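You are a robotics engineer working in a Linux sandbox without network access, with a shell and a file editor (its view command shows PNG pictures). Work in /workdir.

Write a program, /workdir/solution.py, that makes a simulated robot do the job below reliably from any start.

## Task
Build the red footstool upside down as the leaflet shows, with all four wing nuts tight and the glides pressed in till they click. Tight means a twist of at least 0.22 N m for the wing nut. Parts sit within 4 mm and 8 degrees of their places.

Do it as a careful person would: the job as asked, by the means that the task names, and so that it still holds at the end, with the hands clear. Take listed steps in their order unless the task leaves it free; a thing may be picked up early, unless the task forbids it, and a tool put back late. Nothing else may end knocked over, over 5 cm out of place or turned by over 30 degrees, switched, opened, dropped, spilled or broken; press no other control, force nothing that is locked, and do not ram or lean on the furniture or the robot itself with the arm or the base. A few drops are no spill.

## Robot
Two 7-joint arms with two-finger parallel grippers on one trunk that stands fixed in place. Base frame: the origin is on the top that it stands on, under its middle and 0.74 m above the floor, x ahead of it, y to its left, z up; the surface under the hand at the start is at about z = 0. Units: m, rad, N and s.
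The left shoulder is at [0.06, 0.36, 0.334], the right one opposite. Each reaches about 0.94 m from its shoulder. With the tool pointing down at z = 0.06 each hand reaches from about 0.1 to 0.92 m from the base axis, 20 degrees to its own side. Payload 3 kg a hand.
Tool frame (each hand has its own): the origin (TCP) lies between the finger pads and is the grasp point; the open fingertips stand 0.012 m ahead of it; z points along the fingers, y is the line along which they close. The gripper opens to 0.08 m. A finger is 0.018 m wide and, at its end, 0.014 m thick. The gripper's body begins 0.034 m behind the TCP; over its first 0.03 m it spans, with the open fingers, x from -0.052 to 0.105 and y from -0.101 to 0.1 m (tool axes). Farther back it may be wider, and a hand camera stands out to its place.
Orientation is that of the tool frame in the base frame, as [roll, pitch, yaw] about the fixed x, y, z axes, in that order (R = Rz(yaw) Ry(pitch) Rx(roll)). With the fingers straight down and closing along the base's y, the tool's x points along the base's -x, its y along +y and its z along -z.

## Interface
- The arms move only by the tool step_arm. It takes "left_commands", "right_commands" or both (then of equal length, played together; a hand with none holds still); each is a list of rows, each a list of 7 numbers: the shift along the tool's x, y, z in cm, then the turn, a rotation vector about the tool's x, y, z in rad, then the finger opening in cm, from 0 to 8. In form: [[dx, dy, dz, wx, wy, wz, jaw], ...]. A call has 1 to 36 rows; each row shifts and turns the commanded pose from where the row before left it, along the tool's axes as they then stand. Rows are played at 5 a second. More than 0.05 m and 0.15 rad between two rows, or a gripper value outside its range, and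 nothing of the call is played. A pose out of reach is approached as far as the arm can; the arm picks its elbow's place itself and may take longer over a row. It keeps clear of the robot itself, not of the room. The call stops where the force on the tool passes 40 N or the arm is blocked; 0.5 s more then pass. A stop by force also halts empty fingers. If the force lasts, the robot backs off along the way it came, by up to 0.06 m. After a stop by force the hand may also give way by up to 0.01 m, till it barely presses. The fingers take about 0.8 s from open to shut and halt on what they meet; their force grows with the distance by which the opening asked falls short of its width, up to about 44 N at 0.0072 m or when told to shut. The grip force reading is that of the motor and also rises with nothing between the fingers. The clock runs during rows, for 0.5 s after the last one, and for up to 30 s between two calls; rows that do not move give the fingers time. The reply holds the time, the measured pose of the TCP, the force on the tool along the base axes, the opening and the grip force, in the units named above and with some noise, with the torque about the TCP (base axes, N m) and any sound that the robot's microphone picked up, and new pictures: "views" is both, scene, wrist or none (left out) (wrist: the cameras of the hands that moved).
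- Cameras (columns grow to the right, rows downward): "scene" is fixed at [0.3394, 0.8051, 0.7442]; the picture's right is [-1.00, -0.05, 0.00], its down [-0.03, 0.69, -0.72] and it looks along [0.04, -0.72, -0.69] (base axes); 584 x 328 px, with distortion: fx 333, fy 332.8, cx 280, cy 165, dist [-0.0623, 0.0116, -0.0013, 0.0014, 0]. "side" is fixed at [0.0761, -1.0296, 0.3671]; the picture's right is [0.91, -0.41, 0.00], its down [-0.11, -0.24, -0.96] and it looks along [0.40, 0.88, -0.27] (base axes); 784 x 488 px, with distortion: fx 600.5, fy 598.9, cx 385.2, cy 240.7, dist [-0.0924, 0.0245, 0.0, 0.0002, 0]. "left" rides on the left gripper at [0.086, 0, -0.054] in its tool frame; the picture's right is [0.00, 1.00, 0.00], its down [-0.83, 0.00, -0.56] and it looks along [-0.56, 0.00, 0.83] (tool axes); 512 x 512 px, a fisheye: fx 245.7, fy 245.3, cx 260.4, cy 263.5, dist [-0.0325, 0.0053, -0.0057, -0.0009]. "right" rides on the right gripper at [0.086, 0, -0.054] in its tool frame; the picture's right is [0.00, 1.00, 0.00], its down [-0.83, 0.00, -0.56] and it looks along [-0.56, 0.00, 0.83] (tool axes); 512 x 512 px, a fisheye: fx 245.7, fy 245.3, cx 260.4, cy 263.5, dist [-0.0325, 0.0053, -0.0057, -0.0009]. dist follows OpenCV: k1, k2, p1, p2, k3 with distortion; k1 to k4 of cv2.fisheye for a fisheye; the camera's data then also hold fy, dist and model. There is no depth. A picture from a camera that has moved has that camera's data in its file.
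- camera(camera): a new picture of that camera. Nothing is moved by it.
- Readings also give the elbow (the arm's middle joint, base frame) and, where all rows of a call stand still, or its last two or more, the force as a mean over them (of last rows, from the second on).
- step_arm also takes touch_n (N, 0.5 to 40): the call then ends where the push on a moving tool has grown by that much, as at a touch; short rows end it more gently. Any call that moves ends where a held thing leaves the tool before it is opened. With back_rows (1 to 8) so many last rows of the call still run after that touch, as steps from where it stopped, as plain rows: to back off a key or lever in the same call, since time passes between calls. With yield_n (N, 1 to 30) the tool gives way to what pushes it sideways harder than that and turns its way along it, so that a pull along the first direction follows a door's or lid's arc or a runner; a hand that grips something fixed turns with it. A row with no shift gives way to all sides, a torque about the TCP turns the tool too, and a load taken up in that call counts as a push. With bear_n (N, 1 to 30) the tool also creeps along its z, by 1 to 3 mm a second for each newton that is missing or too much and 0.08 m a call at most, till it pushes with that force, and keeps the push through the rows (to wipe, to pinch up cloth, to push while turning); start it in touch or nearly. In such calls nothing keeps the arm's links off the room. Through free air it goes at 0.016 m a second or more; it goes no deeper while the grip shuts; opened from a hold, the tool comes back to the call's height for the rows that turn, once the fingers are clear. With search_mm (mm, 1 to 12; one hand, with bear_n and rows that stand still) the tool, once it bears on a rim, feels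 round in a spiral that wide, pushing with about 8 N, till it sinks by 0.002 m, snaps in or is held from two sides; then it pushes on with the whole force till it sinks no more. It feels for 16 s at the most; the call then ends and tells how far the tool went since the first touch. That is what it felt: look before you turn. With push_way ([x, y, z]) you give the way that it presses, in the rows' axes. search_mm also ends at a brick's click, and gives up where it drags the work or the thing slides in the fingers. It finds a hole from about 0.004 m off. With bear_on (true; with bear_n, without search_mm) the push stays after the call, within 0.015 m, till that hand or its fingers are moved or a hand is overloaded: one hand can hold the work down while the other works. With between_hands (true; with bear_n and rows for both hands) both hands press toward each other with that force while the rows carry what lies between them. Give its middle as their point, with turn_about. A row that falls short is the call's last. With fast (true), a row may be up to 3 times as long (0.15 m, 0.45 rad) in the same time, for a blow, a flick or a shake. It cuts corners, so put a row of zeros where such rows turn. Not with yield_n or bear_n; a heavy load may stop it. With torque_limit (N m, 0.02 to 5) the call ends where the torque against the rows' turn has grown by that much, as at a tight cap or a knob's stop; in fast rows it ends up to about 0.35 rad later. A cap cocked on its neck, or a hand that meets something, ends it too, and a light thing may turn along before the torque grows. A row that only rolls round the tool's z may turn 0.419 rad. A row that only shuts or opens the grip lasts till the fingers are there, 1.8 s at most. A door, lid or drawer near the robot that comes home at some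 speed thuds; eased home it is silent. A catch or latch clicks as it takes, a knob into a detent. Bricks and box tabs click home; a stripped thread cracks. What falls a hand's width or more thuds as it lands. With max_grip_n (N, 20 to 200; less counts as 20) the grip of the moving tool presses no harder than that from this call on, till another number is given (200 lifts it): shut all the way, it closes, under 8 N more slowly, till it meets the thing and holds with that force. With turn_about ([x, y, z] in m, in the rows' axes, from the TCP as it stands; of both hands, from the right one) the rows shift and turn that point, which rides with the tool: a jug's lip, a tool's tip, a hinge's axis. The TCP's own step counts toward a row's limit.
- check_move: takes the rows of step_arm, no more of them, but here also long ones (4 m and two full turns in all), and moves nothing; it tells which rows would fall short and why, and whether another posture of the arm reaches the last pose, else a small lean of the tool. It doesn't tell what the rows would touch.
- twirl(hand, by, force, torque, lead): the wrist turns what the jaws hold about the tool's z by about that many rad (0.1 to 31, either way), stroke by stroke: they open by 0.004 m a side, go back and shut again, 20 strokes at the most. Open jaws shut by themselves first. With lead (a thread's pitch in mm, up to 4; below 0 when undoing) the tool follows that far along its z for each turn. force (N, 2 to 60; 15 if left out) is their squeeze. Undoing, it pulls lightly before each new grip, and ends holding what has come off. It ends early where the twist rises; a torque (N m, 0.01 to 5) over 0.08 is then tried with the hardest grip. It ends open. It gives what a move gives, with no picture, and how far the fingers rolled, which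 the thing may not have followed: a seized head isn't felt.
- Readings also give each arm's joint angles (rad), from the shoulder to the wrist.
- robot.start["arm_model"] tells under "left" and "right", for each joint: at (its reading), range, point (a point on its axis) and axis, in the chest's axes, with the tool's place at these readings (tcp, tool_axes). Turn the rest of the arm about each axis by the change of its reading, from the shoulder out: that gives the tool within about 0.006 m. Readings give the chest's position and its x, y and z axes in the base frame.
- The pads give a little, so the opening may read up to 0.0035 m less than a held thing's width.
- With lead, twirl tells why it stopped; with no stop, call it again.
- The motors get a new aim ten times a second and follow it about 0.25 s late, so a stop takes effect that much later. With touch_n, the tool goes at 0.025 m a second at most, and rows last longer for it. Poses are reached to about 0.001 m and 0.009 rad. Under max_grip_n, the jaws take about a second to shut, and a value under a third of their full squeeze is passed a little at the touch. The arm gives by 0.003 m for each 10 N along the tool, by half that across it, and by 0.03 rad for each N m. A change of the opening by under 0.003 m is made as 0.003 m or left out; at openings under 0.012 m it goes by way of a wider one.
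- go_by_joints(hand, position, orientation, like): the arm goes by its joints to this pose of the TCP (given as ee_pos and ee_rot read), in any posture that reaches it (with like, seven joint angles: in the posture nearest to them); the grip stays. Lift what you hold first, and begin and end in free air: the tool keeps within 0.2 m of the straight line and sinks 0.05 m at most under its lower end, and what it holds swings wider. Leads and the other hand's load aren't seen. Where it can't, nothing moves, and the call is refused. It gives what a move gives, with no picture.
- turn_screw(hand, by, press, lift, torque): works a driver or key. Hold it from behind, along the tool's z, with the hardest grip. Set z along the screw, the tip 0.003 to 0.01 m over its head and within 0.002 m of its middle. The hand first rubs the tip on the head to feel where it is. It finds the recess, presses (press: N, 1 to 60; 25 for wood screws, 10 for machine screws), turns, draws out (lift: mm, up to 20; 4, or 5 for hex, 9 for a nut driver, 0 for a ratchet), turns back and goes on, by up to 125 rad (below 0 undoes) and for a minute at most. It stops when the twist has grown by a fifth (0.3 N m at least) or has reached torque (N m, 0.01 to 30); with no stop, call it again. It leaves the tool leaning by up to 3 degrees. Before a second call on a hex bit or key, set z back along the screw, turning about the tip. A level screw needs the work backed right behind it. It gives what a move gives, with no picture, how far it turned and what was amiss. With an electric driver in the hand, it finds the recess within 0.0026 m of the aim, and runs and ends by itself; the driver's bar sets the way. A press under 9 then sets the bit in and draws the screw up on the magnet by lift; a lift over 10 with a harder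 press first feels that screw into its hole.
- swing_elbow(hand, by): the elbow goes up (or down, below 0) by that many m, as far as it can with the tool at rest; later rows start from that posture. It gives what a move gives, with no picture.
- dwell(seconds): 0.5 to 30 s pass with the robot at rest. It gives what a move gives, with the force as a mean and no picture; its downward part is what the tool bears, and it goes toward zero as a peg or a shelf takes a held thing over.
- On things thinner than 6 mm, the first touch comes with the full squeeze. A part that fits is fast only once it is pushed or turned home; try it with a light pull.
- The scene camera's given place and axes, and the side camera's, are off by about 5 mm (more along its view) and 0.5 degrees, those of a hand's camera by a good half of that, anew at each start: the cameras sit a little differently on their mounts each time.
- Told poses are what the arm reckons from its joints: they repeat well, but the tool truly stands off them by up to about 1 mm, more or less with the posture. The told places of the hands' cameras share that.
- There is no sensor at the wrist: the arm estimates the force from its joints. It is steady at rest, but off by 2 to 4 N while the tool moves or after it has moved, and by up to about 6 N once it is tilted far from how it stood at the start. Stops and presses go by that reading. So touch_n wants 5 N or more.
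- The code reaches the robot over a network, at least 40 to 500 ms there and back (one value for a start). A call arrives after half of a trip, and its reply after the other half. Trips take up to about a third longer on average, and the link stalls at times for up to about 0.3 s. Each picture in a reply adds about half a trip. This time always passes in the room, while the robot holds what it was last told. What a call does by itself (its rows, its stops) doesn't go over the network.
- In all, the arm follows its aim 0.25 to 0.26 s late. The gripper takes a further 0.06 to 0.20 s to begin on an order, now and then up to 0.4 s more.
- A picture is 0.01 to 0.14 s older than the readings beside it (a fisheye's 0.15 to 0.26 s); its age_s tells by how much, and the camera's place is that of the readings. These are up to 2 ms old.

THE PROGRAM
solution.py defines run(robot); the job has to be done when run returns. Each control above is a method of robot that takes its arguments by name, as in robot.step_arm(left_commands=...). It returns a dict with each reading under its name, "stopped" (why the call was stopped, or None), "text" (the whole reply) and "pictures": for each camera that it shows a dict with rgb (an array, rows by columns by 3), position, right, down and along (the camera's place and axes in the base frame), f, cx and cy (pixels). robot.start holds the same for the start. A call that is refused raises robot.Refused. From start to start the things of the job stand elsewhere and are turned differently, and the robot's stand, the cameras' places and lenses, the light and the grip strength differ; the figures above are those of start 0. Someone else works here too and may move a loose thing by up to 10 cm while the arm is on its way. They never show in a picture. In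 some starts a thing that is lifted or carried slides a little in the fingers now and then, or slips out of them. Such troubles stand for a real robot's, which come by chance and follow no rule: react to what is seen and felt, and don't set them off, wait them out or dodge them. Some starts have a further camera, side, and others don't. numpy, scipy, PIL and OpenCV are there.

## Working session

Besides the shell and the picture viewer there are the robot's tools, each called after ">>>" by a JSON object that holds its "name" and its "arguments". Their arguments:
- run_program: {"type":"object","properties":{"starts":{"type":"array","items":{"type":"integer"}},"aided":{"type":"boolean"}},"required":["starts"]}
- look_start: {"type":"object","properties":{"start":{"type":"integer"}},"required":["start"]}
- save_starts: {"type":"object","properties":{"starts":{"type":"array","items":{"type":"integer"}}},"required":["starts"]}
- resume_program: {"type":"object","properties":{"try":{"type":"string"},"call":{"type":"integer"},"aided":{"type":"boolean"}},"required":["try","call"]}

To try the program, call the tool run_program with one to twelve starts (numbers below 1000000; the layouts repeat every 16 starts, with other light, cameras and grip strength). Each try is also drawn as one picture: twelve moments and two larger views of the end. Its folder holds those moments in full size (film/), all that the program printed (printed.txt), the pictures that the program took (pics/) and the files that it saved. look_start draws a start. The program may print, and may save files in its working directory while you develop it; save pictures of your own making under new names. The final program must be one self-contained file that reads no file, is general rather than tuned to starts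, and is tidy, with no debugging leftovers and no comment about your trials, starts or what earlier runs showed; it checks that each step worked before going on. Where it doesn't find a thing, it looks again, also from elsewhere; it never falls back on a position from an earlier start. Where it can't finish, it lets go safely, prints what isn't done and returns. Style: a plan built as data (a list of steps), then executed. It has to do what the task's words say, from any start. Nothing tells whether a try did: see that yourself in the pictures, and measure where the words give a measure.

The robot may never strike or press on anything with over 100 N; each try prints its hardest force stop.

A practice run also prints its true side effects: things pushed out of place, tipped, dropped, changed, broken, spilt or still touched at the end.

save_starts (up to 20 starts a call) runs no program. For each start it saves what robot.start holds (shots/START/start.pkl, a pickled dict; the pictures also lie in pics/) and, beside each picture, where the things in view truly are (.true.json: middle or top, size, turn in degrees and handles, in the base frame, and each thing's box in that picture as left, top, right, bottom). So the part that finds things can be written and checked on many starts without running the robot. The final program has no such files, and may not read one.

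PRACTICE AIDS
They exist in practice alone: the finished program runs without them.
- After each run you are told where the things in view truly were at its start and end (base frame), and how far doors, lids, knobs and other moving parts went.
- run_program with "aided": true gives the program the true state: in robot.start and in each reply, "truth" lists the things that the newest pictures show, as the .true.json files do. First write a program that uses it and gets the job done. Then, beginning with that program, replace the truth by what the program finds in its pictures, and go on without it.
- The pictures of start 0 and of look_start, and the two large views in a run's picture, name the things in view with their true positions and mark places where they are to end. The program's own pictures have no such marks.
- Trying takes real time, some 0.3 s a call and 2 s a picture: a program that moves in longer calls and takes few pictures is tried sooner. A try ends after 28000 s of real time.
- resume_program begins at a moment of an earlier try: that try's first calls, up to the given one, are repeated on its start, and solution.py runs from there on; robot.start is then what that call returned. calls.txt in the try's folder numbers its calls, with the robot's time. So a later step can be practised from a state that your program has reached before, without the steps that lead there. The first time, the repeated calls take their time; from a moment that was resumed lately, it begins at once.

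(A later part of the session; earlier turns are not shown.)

```bash
cd /workdir && ls -la . src dev && wc -l src/*.py && cat build.sh
```

```text
.:
total 120
drwxr-xr-x 10 agent agent  4096 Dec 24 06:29 .
drwxr-xr-x 22 root  root   4096 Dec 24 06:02 ..
drwxr-xr-x  2 agent agent  4096 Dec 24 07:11 __pycache__
-rwxr-xr-x  1 agent agent   224 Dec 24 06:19 build.sh
drwxr-xr-x  2 agent agent  4096 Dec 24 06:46 data
drwxr-xr-x  2 agent agent  4096 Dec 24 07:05 dev
drwxr-xr-x  2 agent agent  4096 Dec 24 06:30 pics
drwxr-xr-x 25 agent agent  4096 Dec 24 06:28 runs
drwxr-xr-x 18 agent agent  4096 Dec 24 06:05 shots
-rw-r--r--  1 agent agent 72636 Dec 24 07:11 solution.py
drwxr-xr-x  2 agent agent  4096 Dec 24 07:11 src
drwxr-xr-x  3 agent agent  4096 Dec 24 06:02 start0

dev:
total 116
drwxr-xr-x  2 agent agent  4096 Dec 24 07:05 .
drwxr-xr-x 10 agent agent  4096 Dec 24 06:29 ..
-rw-r--r--  1 agent agent   244 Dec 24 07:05 all_detect.sh
-rw-r--r--  1 agent agent  3557 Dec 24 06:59 dims.py
-rw-r--r--  1 agent agent  1577 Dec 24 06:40 dv.py
-rw-r--r--  1 agent agent   699 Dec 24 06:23 fake.py
-rw-r--r--  1 agent agent  2334 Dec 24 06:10 geo.py
-rw-r--r--  1 agent agent 72636 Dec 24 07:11 lib.py
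-rw-r--r--  1 agent agent  2230 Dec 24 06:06 lib0.py
-rw-r--r--  1 agent agent   754 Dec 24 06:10 mont.py
-rw-r--r--  1 agent agent  2404 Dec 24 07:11 t_detect.py
-rw-r--r--  1 agent agent  2379 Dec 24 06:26 t_survey.py

src:
total 100
drwxr-xr-x  2 agent agent  4096 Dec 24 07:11 .
drwxr-xr-x 10 agent agent  4096 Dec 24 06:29 ..
-rw-r--r--  1 agent agent  2161 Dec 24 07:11 00_head.py
-rw-r--r--  1 agent agent  5104 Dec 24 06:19 10_kin.py
-rw-r--r--  1 agent agent  9633 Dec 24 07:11 20_shapes.py
-rw-r--r--  1 agent agent  6796 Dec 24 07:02 25_parts.py
-rw-r--r--  1 agent agent  8471 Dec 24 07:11 30_room.py
-rw-r--r--  1 agent agent 14712 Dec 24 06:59 40_view.py
-rw-r--r--  1 agent agent 11694 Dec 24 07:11 45_find.py
-rw-r--r--  1 agent agent  3835 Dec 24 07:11 50_arm.py
-rw-r--r--  1 agent agent  5226 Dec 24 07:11 60_plan.py
-rw-r--r--  1 agent agent  5004 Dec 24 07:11 70_shop.py
   84 src/00_head.py
   93 src/10_kin.py
  209 src/20_shapes.py
  113 src/25_parts.py
  139 src/30_room.py
  277 src/40_view.py
  209 src/45_find.py
   80 src/50_arm.py
  104 src/60_plan.py
  105 src/70_shop.py
 1413 total
#!/bin/bash
# build.sh [tail.py] : concatenates src/*.py (+ tail) into solution.py ; lib.py is the same without tail
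cd /workdir; cat src/*.py > dev/lib.py; cat dev/lib.py $1 > solution.py; python3 -m py_compile solution.py
```

```bash
cd /workdir && cat src/00_head.py src/10_kin.py src/20_shapes.py src/25_parts.py
```

```text
"""Builds the red footstool upside down, as its leaflet shows."""
import copy
import itertools
from dataclasses import dataclass, field
from typing import NamedTuple

import cv2
import numpy as np
from scipy import ndimage
from scipy.sparse.csgraph import dijkstra
from scipy.spatial import cKDTree
from scipy.spatial.transform import Rotation

cv2.setNumThreads(1)
X, Y, Z = np.eye(3)
MM, DEG = 0.001, np.pi / 180
HANDS = ('left', 'right')


# ---------------------------------------------------------------- poses (4 x 4 matrices)

def pose(place=(0, 0, 0), turn=(0, 0, 0)):
    """The pose with this place and this rotation vector."""
    T = np.eye(4)
    T[:3, :3] = cv2.Rodrigues(np.array(turn, float))[0]
    T[:3, 3] = place
    return T


def turned(axis, angle):
    return pose(turn=axis * angle)


def raised(T, height):
    return pose(Z * height) @ T


def inv(T):
    out = np.zeros_like(T)
    out[..., :3, :3] = np.swapaxes(T[..., :3, :3], -1, -2)
    out[..., :3, 3] = -np.einsum('...ji,...j->...i', T[..., :3, :3], T[..., :3, 3])
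    out[..., 3, 3] = 1
    return out


def apply(T, points):
    return np.asarray(points) @ np.swapaxes(T[..., :3, :3], -1, -2) + (T[:3, 3] if T.ndim == 2 else T[..., None, :3, 3])


def rotvec(R):
    return Rotation.from_matrix(R[..., :3, :3]).as_rotvec()


def norm(v):
    return np.sqrt(np.einsum('...i,...i', v, v))


def unit(v):
    return v / np.maximum(norm(v), 1e-12)[..., None]


def gap(A, B):
    """Distance and angle between two poses."""
    return norm(A[:3, 3] - B[:3, 3]), norm(rotvec(inv(A) @ B))


def between(A, B, share):
    """The pose at this share of the straight way from A to B."""
    T = A @ pose(turn=rotvec(inv(A) @ B) * share)
    T[:3, 3] = A[:3, 3] + share * (B[:3, 3] - A[:3, 3])
    return T


def yaw_of(T):
    return np.arctan2(T[1, 0], T[0, 0])


def wrap(angle, period=2 * np.pi):
    return (angle + period / 2) % period - period / 2


def hand_down(place, yaw=0.0, pitch=0.0):
    """A tool pose with the fingers down; pitch lifts the camera, and at yaw 0 the camera is on the robot's side."""
    return pose(place, Z * yaw) @ turned(Y, np.pi) @ turned(Y, pitch)


# ---------------------------------------------------------------- the arms' kinematics

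UPPER, FORE, KINK, WRIST, FLANGE = 0.316, 0.384, 0.0825, 0.088, 0.207
LINKS = [pose((a, 0, 0), X * alpha * np.pi / 2) @ pose((0, 0, d)) for a, d, alpha in
         [(0, 0, 0), (0, 0, -1), (0, UPPER, 1), (KINK, 0, 1), (-KINK, FORE, -1), (0, 0, 1), (WRIST, 0, 1)]]
ARM_BALLS = [  # link, centre in its frame, radius
    (0, (0, -0.07, 0), 0.06), (0, (0, 0, -0.07), 0.06), (1, (0, 0, 0.07), 0.06), (1, (0, 0, 0), 0.06),
    (1, (0, -0.07, 0.02), 0.06), (1, (0, -0.13, 0), 0.06), (1, (0, -0.19, 0), 0.06), (2, (0, 0, -0.07), 0.06),
    (2, (0.04, 0.03, -0.03), 0.06), (2, (0.0825, 0.055, 0), 0.057), (3, (0, 0, 0), 0.057), (3, (0, 0, 0.055), 0.057),
    (3, (-0.05, 0.04, 0.03), 0.06), (3, (-0.0825, 0.09, 0), 0.06), (4, (0, 0, -0.23), 0.058),
    (4, (0, 0.04, -0.18), 0.05), (4, (0, 0.075, -0.13), 0.04), (4, (0, 0.085, -0.07), 0.04),
    (4, (0, 0.08, 0), 0.052), (4, (0, 0.03, 0), 0.052), (5, (0, 0, 0.005), 0.05), (5, (0.045, 0, 0), 0.05),
    (5, (0.088, 0.035, 0), 0.048), (5, (0.088, -0.015, 0), 0.048), (6, (0, 0, 0.07), 0.047),
    (6, (0.045, 0.045, 0.082), 0.028)]
BALL_LINK, BALL_CENTRE, BALL_RADIUS = (np.array(column) for column in zip(*ARM_BALLS))


def spin(angles):
    """Poses turned about z by these angles."""
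    T = np.zeros(np.shape(angles) + (4, 4))
    T[..., 0, 0] = T[..., 1, 1] = np.cos(angles)
    T[..., 1, 0] = np.sin(angles)
    T[..., 0, 1] = -T[..., 1, 0]
    T[..., 2, 2] = T[..., 3, 3] = 1
    return T


class Chain:
    """One arm's joints, in the angles that the robot reads."""

    def __init__(self, start, hand):
        model, side = start['arm_model'][hand], 1 if hand == 'right' else -1
        self.low, self.high = np.array(model['range']).T
        self.shoulder = np.array(start['chest position']) + model['point'][0]
        self.sign = np.array([side, 1, side, -1, side, -1, side])
        self.zero = np.array([0, 0, 0, 0, 0, np.pi, side * np.pi / 4])
        self.tool = pose((0, 0, FLANGE), -Z * (np.pi + side * np.pi / 4))

    def frames(self, q):
        """The frames of the seven links and of the tool, for any array of postures."""
        turns, T, out = spin(q * self.sign + self.zero), pose(self.shoulder), []
        for k in range(7):
            T = T @ LINKS[k] @ turns[..., k, :, :]
            out.append(T)
        return np.stack(out + [T @ self.tool], -3)

    def balls(self, frames):
        links = frames[..., BALL_LINK, :, :]
        return np.einsum('...ij,...j->...i', links[..., :3, :3], BALL_CENTRE) + links[..., :3, 3]

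    def slack(self, q):
        """How far postures stay inside the joints' ranges."""
        return np.minimum(q - self.low, self.high - q).min(-1)

    def postures(self, T, count=72):
        """The postures that reach a tool pose, sampled along the last joint."""
        q7 = np.linspace(self.low[6], self.high[6], count) * self.sign[6] + self.zero[6]
        sixth = T @ inv(self.tool) @ spin(-q7) @ inv(LINKS[6])
        v = np.einsum('nji,nj->ni', sixth[:, :3, :3], self.shoulder - sixth[:, :3, 3])
        a, b = np.hypot(UPPER, KINK), np.hypot(FORE, KINK)
        with np.errstate(invalid='ignore'):
            q4 = np.arccos((a * a + b * b - norm(v) ** 2) / (2 * a * b)) - np.arctan(KINK / UPPER) \
                - np.arctan(KINK / FORE) - np.pi
            u = inv(LINKS[2] @ LINKS[3] @ spin(q4) @ LINKS[4])[:, :3, 3]
            spread = np.arcsin(u[:, 2] / np.hypot(v[:, 0], v[:, 1]))
        out = []
        for q6 in (spread, np.pi - spread) - np.arctan2(v[:, 1], v[:, 0]):
            w = np.einsum('nij,nj->ni', (LINKS[5] @ spin(q6))[:, :3, :3], v)
            q5 = np.arctan2(u[:, 1], u[:, 0]) - np.arctan2(w[:, 1], w[:, 0])
            R = sixth @ inv(LINKS[3] @ spin(q4) @ LINKS[4] @ spin(q5) @ LINKS[5] @ spin(q6))
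            for s in (1, -1):
                out.append(np.stack([np.arctan2(s * R[:, 1, 2], s * R[:, 0, 2]), s * np.arccos(R[:, 2, 2].clip(-1, 1)),
                                     np.arctan2(s * R[:, 2, 1], -s * R[:, 2, 0]), q4, q5, q6, q7], 1))
        middle = (self.low + self.high) / 2
        q = middle + wrap((np.concatenate(out) - self.zero) * self.sign - middle)
        return q[self.slack(q) > 0]

    def follow(self, q, poses):
        """The postures through which the arm follows these tool poses, and by how much it misses them."""
        q, out, miss = np.array(q, float), [], 0
        for T in poses:
            for _ in range(3):
                F = self.frames(q)
                axes, tool = F[..., :7, :3, 2] * self.sign[:, None], F[..., 7, :, :]
                J = np.concatenate([np.cross(axes, tool[..., None, :3, 3] - F[..., :7, :3, 3]), axes * 0.3], -1)
                error = np.concatenate([T[:3, 3] - tool[..., :3, 3], rotvec(T @ inv(tool)) * 0.3], -1)
                step = J @ np.linalg.solve(np.swapaxes(J, -1, -2) @ J + 1e-5 * np.eye(6), error[..., None])
                q = q + step[..., 0].clip(-0.3, 0.3)
            out.append(q)
            miss = np.maximum(miss, norm(error))
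        return np.stack(out, -2), miss


# ---------------------------------------------------------------- shapes

class Solids:
    """A union of boxes and cylinders, each given as (pose, half sizes, is a cylinder along its z)."""

    def __init__(self, pieces):
        self.pieces = list(pieces)
        self.frames = np.array([p[0] for p in self.pieces]).reshape(-1, 4, 4)
        self.half = np.array([p[1] for p in self.pieces]).reshape(-1, 3)
        self.round = np.array([p[2] for p in self.pieces], bool)
        self.into = inv(self.frames)
        signs = np.array(list(itertools.product((-1, 1), repeat=3)))
        self.corners = apply(self.frames, signs * self.half[:, None]).reshape(-1, 3)

    def __add__(self, other):
        return Solids(self.pieces + other.pieces)

    def moved(self, T):
        return Solids((T @ frame, half, is_round) for frame, half, is_round in self.pieces)

    def distance(self, points):
        """The signed distance of points from the union."""
        local = np.abs(apply(self.into, points))
        over = local - self.half[:, None]
        over[self.round, :, 0] = np.hypot(local[self.round, :, 0], local[self.round, :, 1]) - self.half[self.round, :1]
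        over[self.round, :, 1] = -1
        return (norm(np.maximum(over, 0)) + np.minimum(over.max(-1), 0)).min(0)

    def nearest(self, points):
        """The distance of the nearest of these points, if it is within 4 cm."""
        points = points[((points > self.corners.min(0) - 0.04) & (points < self.corners.max(0) + 0.04)).all(1)]
        if len(points) > 400:
            rough = self.distance(points[::7])
            centres = points[::7][np.argsort(rough)[:12]]
            points = points[cKDTree(centres).query(points, distance_upper_bound=0.02)[0] < 1]
        return self.distance(points).min() if len(points) else 0.04

    def hides(self, points, eye, grow=-0.0003):
        """Which points lie behind the union, seen from the eye."""
        start = apply(self.into, points)
        way, half = apply(self.into, eye[None]) - start + 1e-12, self.half[:, None] + grow
        a, b = (-half - start) / way, (half - start) / way
        enter, leave = np.minimum(a, b).max(-1), np.maximum(a, b).min(-1)
        s, w = start[self.round, :, :2], way[self.round, :, :2]
        ww = (w * w).sum(-1)
        middle = -(s * w).sum(-1) / ww
        reach = middle ** 2 - ((s * s).sum(-1) - half[self.round, :, 0] ** 2) / ww
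        reach = np.sign(reach) * np.sqrt(np.abs(reach))
        enter[self.round] = np.maximum(enter[self.round], middle - reach)
        leave[self.round] = np.minimum(leave[self.round], middle + reach)
        return ((enter < leave) & (leave > 0) & (enter < 1)).any(0)

    def surface(self, step):
        """Points on the union's surface, at most this far apart, and their normals."""
        points, normals = [], []
        for frame, half, is_round in self.pieces:
            line = [np.linspace(-h, h, int(np.ceil(2 * h / step)) + 1) for h in half]
            faces = [(k, s) for k in ((2,) if is_round else (0, 1, 2)) for s in (-1, 1)]
            for k, s in faces:
                p = np.stack(np.meshgrid(*line[:k], [s * half[k]], *line[k + 1:]), -1).reshape(-1, 3)
                p = p[norm(p[:, :2]) < half[0]] if is_round else p
                points.append(apply(frame, p))
                normals.append(np.tile(s * frame[:3, k], (len(p), 1)))
            if is_round:
                out = np.repeat(ring(max(8, int(2 * np.pi * half[0] / step) + 1)), len(line[2]), 0)
                points.append(apply(frame, out * half[0] + np.resize(line[2], len(out))[:, None] * Z))
                normals.append(out @ frame[:3, :3].T)
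        points, normals = np.concatenate(points), np.concatenate(normals)
        outside = self.distance(points + normals * 1e-4) > 0
        return points[outside], normals[outside]


def ring(count):
    angles = np.arange(count) * 2 * np.pi / count
    return np.stack([np.cos(angles), np.sin(angles), 0 * angles], 1)


def box(x, y, z, frame=np.eye(4)):
    """A box from its spans in mm; a single number stands for a width about the middle."""
    spans = np.array([s if np.ndim(s) else (-s / 2, s / 2) for s in (x, y, z)]) * MM
    return frame @ pose(spans.mean(1)), np.abs(spans[:, 1] - spans[:, 0]) / 2, False


def rod(diameter, z, frame=np.eye(4)):
    return box(diameter, diameter, z, frame)[:2] + (True,)


def at(x=0.0, y=0.0, z=0.0):
    return pose(np.array([x, y, z]) * MM)


class Edge(NamedTuple):
    """A sample of an edge: the normals of the faces that meet there, the way out, and the colour on its inner side."""
    point: np.ndarray
    way: np.ndarray
    face: np.ndarray
    flank: np.ndarray
    out: np.ndarray
    colour: str = 'own'


class Girth(NamedTuple):
    """A sample of a round stretch, whose outline depends on where it is seen from."""
    point: np.ndarray
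    axis: np.ndarray
    radius: float
    slope: float
    colour: str


def line(a, b, face, flank, step=4.0, least=2):
    """Samples along an edge given in mm."""
    a, b = np.array(a, float), np.array(b, float)
    count = max(least, round(norm(b - a) / step))
    return [Edge((a + (b - a) * (k + 1) / (count + 1)) * MM, unit(b - a), face, flank, face + flank) for k in range(count)]


def outline(corners, z, face=Z, step=4.0, least=2, closed=True):
    """The edges round a level face, its corners given anticlockwise."""
    corners = [np.array([*c, z], float) for c in corners]
    return [e for a, b in zip(corners, corners[1:] + corners[:closed])
            for e in line(a, b, face, unit(np.cross(b - a, Z)), step, least)]


def uprights(corners, low, high, which=range(4)):
    """The upright edges of a prism at these of its corners."""
    corners = np.array([(*c, 0) for c in corners], float)
    flanks = unit(np.cross(np.roll(corners, -1, 0) - corners, Z))
    return [e for k in which for e in line(corners[k] + low * Z, corners[k] + high * Z, flanks[k - 1], flanks[k])]


def rectangle(width, depth, x=0.0, y=0.0):
    return [(x + i * width / 2, y + j * depth / 2) for i, j in ((1, 1), (-1, 1), (-1, -1), (1, -1))]


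def circle(diameter, z, face=Z, x=0.0, y=0.0, count=16):
    return [Edge((out * diameter / 2 + (x, y, z)) * MM, np.cross(Z, out), face, out, face + out) for out in ring(count)]


def marking(edges, colour, side=1):
    """These edges as the rim of a hole or a patch of this colour in their first face."""
    return [e._replace(flank=e.face, out=side * e.flank, colour=colour) for e in edges]


def carried(edges, T):
    return [Edge(apply(T, e.point), *(T[:3, :3] @ v for v in e[1:5]), e.colour) for e in edges]


def turning(start, end, frame=np.eye(4), step=4.0, colour='own'):
    """Samples of a cone along the frame's z, from one (height, diameter) in mm to another."""
    (z0, d0), (z1, d1), count = start, end, max(1, round((end[0] - start[0]) / step))
    return [Girth(apply(frame, Z * (z0 + s * (z1 - z0)) * MM), frame[:3, 2], (d0 + s * (d1 - d0)) * MM / 2,
                  (d1 - d0) / (z1 - z0) / 2, colour) for s in (np.arange(count) + 0.5) / count]


class Shape:
    """A kind of thing: its solids for collisions, and its edges and round stretches for the cameras."""

    def __init__(self, name, colour, pieces, edges=(), girths=(), step=0.004):
        self.name, self.colour, self.solids = name, colour, Solids(pieces)
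        self.edges, self.girths = Edge(*map(np.array, zip(*edges))) if edges else None, None
        if girths:
            self.girths = Girth(*map(np.array, zip(*girths)))
        self.cloud, self.normals = self.solids.surface(step)
        self.middle = (self.cloud.min(0) + self.cloud.max(0)) / 2
        self.radius = norm(self.cloud - self.middle).max()

    def lines(self, eye):
        """The edges that face the eye: points, directions, ways out, whether on the outline, and inner colours."""
        e, g = self.edges, self.girths
        facing = np.stack([(unit(eye - e.point) * n).sum(1) for n in (e.face, e.flank)])
        rim = facing.min(0) < 0
        colour = np.where(rim | (e.colour != 'own'), e.colour, 'any')
        parts = [[a[facing.max(0) > 0.08] for a in (e.point, e.way, e.out, rim, colour)]]
        if g is not None:
            above = ((eye - g.point) * g.axis).sum(1)
            aside = eye - g.point - above[:, None] * g.axis
            cos = ((g.radius + g.slope * above) / np.maximum(norm(aside), 1e-9)).clip(-1, 1)[:, None]
            for side in (-1, 1):
                out = unit(aside) * cos + side * np.cross(g.axis, unit(aside)) * np.sqrt(1 - cos ** 2)
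                columns = g.point + out * g.radius[:, None], unit(g.axis + out * g.slope[:, None]), out, above < 9, g.colour
                parts.append([a[np.abs(cos[:, 0]) < 0.9] for a in columns])
        return [np.concatenate(column) for column in zip(*parts)]


@dataclass(eq=False)
class Body:
    shape: Shape
    T: np.ndarray
    score: float = 0.0

    @property
    def middle(self):
        return apply(self.T, self.shape.middle)


def hand_solids(opening):
    """The gripper with its camera, in the tool frame."""
    inner = opening / MM / 2
    camera = at(91, 0, -63) @ turned(Y, -34 * DEG)
    pieces = [box(47, 206, (-108, -34)), box(64, 120, (-108, -62)), box((-53, -20), 30, (-78, -41)),
              box(28, 28, 25, camera), box(60, 12, 10, at(55, 0, -82) @ turned(Y, -22 * DEG)), rod(90, (-160, -104))]
    for s in (-1, 1):
        pieces += [box(18, (s * inner, s * (inner + 14.5)), (-2, 12)),
                   box(20, (s * inner, s * (inner + 20)), (-15, -2)),
                   box(22, (s * inner, s * (inner + 27)), (-36, -15))]
    return Solids(pieces)


# ---------------------------------------------------------------- the parts (mm, z up from the foot, as they are built in)

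FELT, FELT_X, FELT_Y, FELT_RIM = 67.2, 275.0, 205.0, 67.4
CORD, CORD_X, CORD_Y, CORD_Z = 8.0, 140.65, 105.7, 65.0
SOCKET_X, SOCKET_Y, SOCKET = 110.0, 75.0, 21.7
STUD, STUD_X, STUD_Y, LOW_STUD, HIGH_STUD = 5.2, 58.0, 40.0, 126.0, 138.0
TENON, TENON_TOP, BLOCK, BLOCK_TOP, LEG_TOP = 20.0, 13.5, 44.0, 62.5, 178.0
SLOT, SLOT_FOOT, SLOT_DEPTH = 9.5, 21.0, 8.0
SHAFT_LOW, SHAFT_HIGH, BEAD, BORE = 28.5, 21.5, 24.3, 5.5
RAIL, RAIL_TOP, TONGUE, TONGUE_FOOT, TONGUE_LENGTH = 16.0, 47.6, 7.4, 10.0, 6.7
NOTCH, NOTCH_FOOT = 26.6, 35.3
CLEAT, CLEAT_TOP, CLEAT_HOLE = 24.0, 11.8, 7.4
HUB_LOW, HUB_HIGH, HUB_TOP, NUT_HOLE, WING = 14.0, 12.0, 11.0, 6.0, 3.5
STEM, STEM_TOP, CAP, CAP_FACE, FACE_TOP, GLIDE_TOP = 5.4, 13.0, 24.0, 23.6, 19.6, 22.0
PLATE_SIDE, PLATE_TOP, PLATE_PITCH, PLATE_HOLE = 149.5, 20.5, 39.0, 22.8
BAR_LENGTH, BAR_WIDTH, BAR_TOP, BAR_PITCH = 200.0, 36.0, 18.0, 53.5
CORNERS = list(itertools.product((1, -1), repeat=2))
STUDS = [(STUD_X, 0, LOW_STUD), (-STUD_X, 0, LOW_STUD), (0, STUD_Y, HIGH_STUD), (0, -STUD_Y, HIGH_STUD)]


def make_top():
    edges = [e for e in marking(outline(rectangle(FELT_X, FELT_Y), FELT_RIM, step=8), 'red', -1)
             if abs(e.point[0]) < 0.125 or abs(e.point[1]) < 0.09]
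    for i, j in CORNERS:
        edges += marking(outline(rectangle(SOCKET, SOCKET, i * SOCKET_X, j * SOCKET_Y), FELT, step=3), 'wood')
    pieces, girths = [box(286, 216, (0, FELT))], []
    for x, y, z in STUDS:
        pieces.append(rod(STUD, (FELT, z), at(x, y)))
        girths += turning((FELT + 4, STUD), (z - 2, STUD), at(x, y), colour='any')
    for s in (-1, 1):
        for frame, end in ((at(s * CORD_X, 0, CORD_Z) @ turned(X, np.pi / 2), CORD_Y),
                           (at(0, s * CORD_Y, CORD_Z) @ turned(Y, np.pi / 2), CORD_X)):
            girths += turning((15 - end, CORD), (end - 15, CORD), frame, step=8)
    return Shape('top', 'red', pieces, edges, girths)


def make_leg():
    b, s, d = BLOCK / 2, SLOT / 2, BLOCK / 2 - SLOT_DEPTH
    slotted = [(b, b), (s, b), (s, d), (-s, d), (-s, b), (-b, b), (-b, -b), (b, -b), (b, -s), (d, -s), (d, s), (b, s)]
    edges = outline(rectangle(TENON, TENON), 0, -Z) + outline(slotted, BLOCK_TOP) + outline(rectangle(BLOCK, BLOCK), TENON_TOP, -Z)
    edges += uprights(rectangle(TENON, TENON), 0, TENON_TOP) + uprights(rectangle(BLOCK, BLOCK), TENON_TOP, BLOCK_TOP)
    for side, (face, across) in itertools.product((-1, 1), ((X, Y), (Y, X))):
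        foot = face * b + across * side * s
        edges += marking(line(foot + Z * SLOT_FOOT, foot + Z * BLOCK_TOP, face, across * side), 'dark')
    edges += circle(BEAD, LEG_TOP) + marking(circle(BORE, LEG_TOP, count=10), 'dark')
    tall = (TENON_TOP, BLOCK_TOP)
    pieces = [box(TENON, TENON, (0, TENON_TOP)), box((-b, d), (-b, d), tall), box(BLOCK, BLOCK, (TENON_TOP, SLOT_FOOT)),
              box((s, b), (s, b), tall), box((-b, -s), (d, b), tall), box((d, b), (-b, -s), tall),
              rod(SHAFT_LOW, (BLOCK_TOP, 100)), rod(SHAFT_LOW * 0.6 + SHAFT_HIGH * 0.4, (100, 135)), rod(BEAD, (135, LEG_TOP))]
    return Shape('leg', 'wood', pieces, edges, turning((85, SHAFT_LOW), (165, SHAFT_HIGH)))


def make_rail(name, length, notch):
    end, n = length / 2 - TONGUE_LENGTH, notch / 2
    edges = outline(rectangle(2 * end, RAIL), 0, -Z) + uprights(rectangle(2 * end, RAIL), 0, RAIL_TOP)
    pieces = [box(2 * end, RAIL, (0, NOTCH_FOOT))]
    for half in (np.eye(4), turned(Z, np.pi)):
        rim = [(n, -RAIL / 2), (end, -RAIL / 2), (end, -TONGUE / 2), (length / 2, -TONGUE / 2)]
        rim += [(x, -y) for x, y in rim[::-1]]
        part = [e for e in outline(rim, RAIL_TOP) if notch or e.point[0] > 1e-6] + uprights(rim, TONGUE_FOOT, RAIL_TOP, (3, 4))
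        part += [e for e in outline(rectangle(length, TONGUE), TONGUE_FOOT, -Z) if e.point[0] > end * MM]
        if notch:
            part += uprights(rim, NOTCH_FOOT, RAIL_TOP, (0, 7)) + line((-n, RAIL / 2, NOTCH_FOOT), (n, RAIL / 2, NOTCH_FOOT), Z, Y)
        edges += carried(part, half)
        pieces += [box((n, end), RAIL, (0, RAIL_TOP), half), box((end, length / 2), TONGUE, (TONGUE_FOOT, RAIL_TOP), half)]
    return Shape(name, 'wood', pieces, edges)


def make_board(name, length, width, height, holes):
    corners = rectangle(length, width)
    edges = outline(corners, height, step=6) + outline(corners, 0, -Z, step=6) + uprights(corners, 0, height)
    return Shape(name, 'wood', [box(length, width, (0, height))], edges + marking(holes, 'dark'))


def make_cleat(name, length, pitch):
    holes = [e for x in (-pitch, pitch) for z, face in ((CLEAT_TOP, Z), (0, -Z)) for e in circle(CLEAT_HOLE, z, face, x, count=12)]
    return make_board(name, length, CLEAT, CLEAT_TOP, holes)


def make_nut():
    upright = at(0, 0, 0) @ turned(X, np.pi / 2)
    edges = circle(HUB_LOW, 0, -Z, count=12) + circle(HUB_HIGH, HUB_TOP, count=12) + marking(circle(NUT_HOLE, HUB_TOP, count=10), 'dark')
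    pieces = [rod((HUB_LOW + HUB_HIGH) / 2, (0, HUB_TOP))]
    wing = [(6.5, 3), (14, 8), (17.5, 14.5), (16.5, 19.5), (13, 21), (9.5, 19), (5.5, 11)]
    for half in (np.eye(4), turned(Z, np.pi)):
        for s in (-1, 1):
            edges += carried(outline(wing, s * WING / 2, s * Z, step=3, least=1, closed=False), half @ upright)
        pieces += [box(16, WING, 9.5, half @ at(10.5, 0, 12.5) @ turned(Y, -55 * DEG))]
    return Shape('wing nut', 'brass', pieces, edges, turning((0, HUB_LOW), (HUB_TOP, HUB_HIGH), step=3), step=0.002)


def make_glide():
    edges = marking(circle(CAP_FACE, FACE_TOP, count=32) + circle(CAP, STEM_TOP, -Z, count=32), 'white')
    pieces = [rod(STEM, (0, STEM_TOP)), rod(CAP, (STEM_TOP, FACE_TOP - 0.5)), rod(CAP - 10, (STEM_TOP, GLIDE_TOP))]
    return Shape('glide', 'white', pieces, edges, step=0.002)


def make_leaflet():
    slope = turned(Y, -60 * DEG)
    pieces = [box((0, 305), 420, (-3, 0), slope), box((0, 268), 420, (0, 3), at(195) @ turned(Y, -99 * DEG))]
    return Shape('leaflet', 'white', pieces, carried(outline(rectangle(305, 420, 152.5), 0, step=12), slope), step=0.008)


LEAFLET = make_leaflet()
TOP, LEG, NUT, GLIDE = make_top(), make_leg(), make_nut(), make_glide()
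LONG_RAIL, NOTCHED_RAIL = make_rail('long rail', 187, 0), make_rail('notched rail', 117, NOTCH)
LONG_CLEAT, SHORT_CLEAT = make_cleat('long cleat', 236, STUD_X), make_cleat('short cleat', 166, STUD_Y)
PLATE = make_board('holder plate', PLATE_SIDE, PLATE_SIDE, PLATE_TOP, [
    e for i, j in CORNERS for e in outline(rectangle(PLATE_HOLE, PLATE_HOLE, i * PLATE_PITCH, j * PLATE_PITCH), PLATE_TOP)])
BAR = make_board('holder bar', BAR_LENGTH, BAR_WIDTH, BAR_TOP, [
    e for k in range(4) for e in circle(8, BAR_TOP, Z, (k - 1.5) * BAR_PITCH, count=8)])
```

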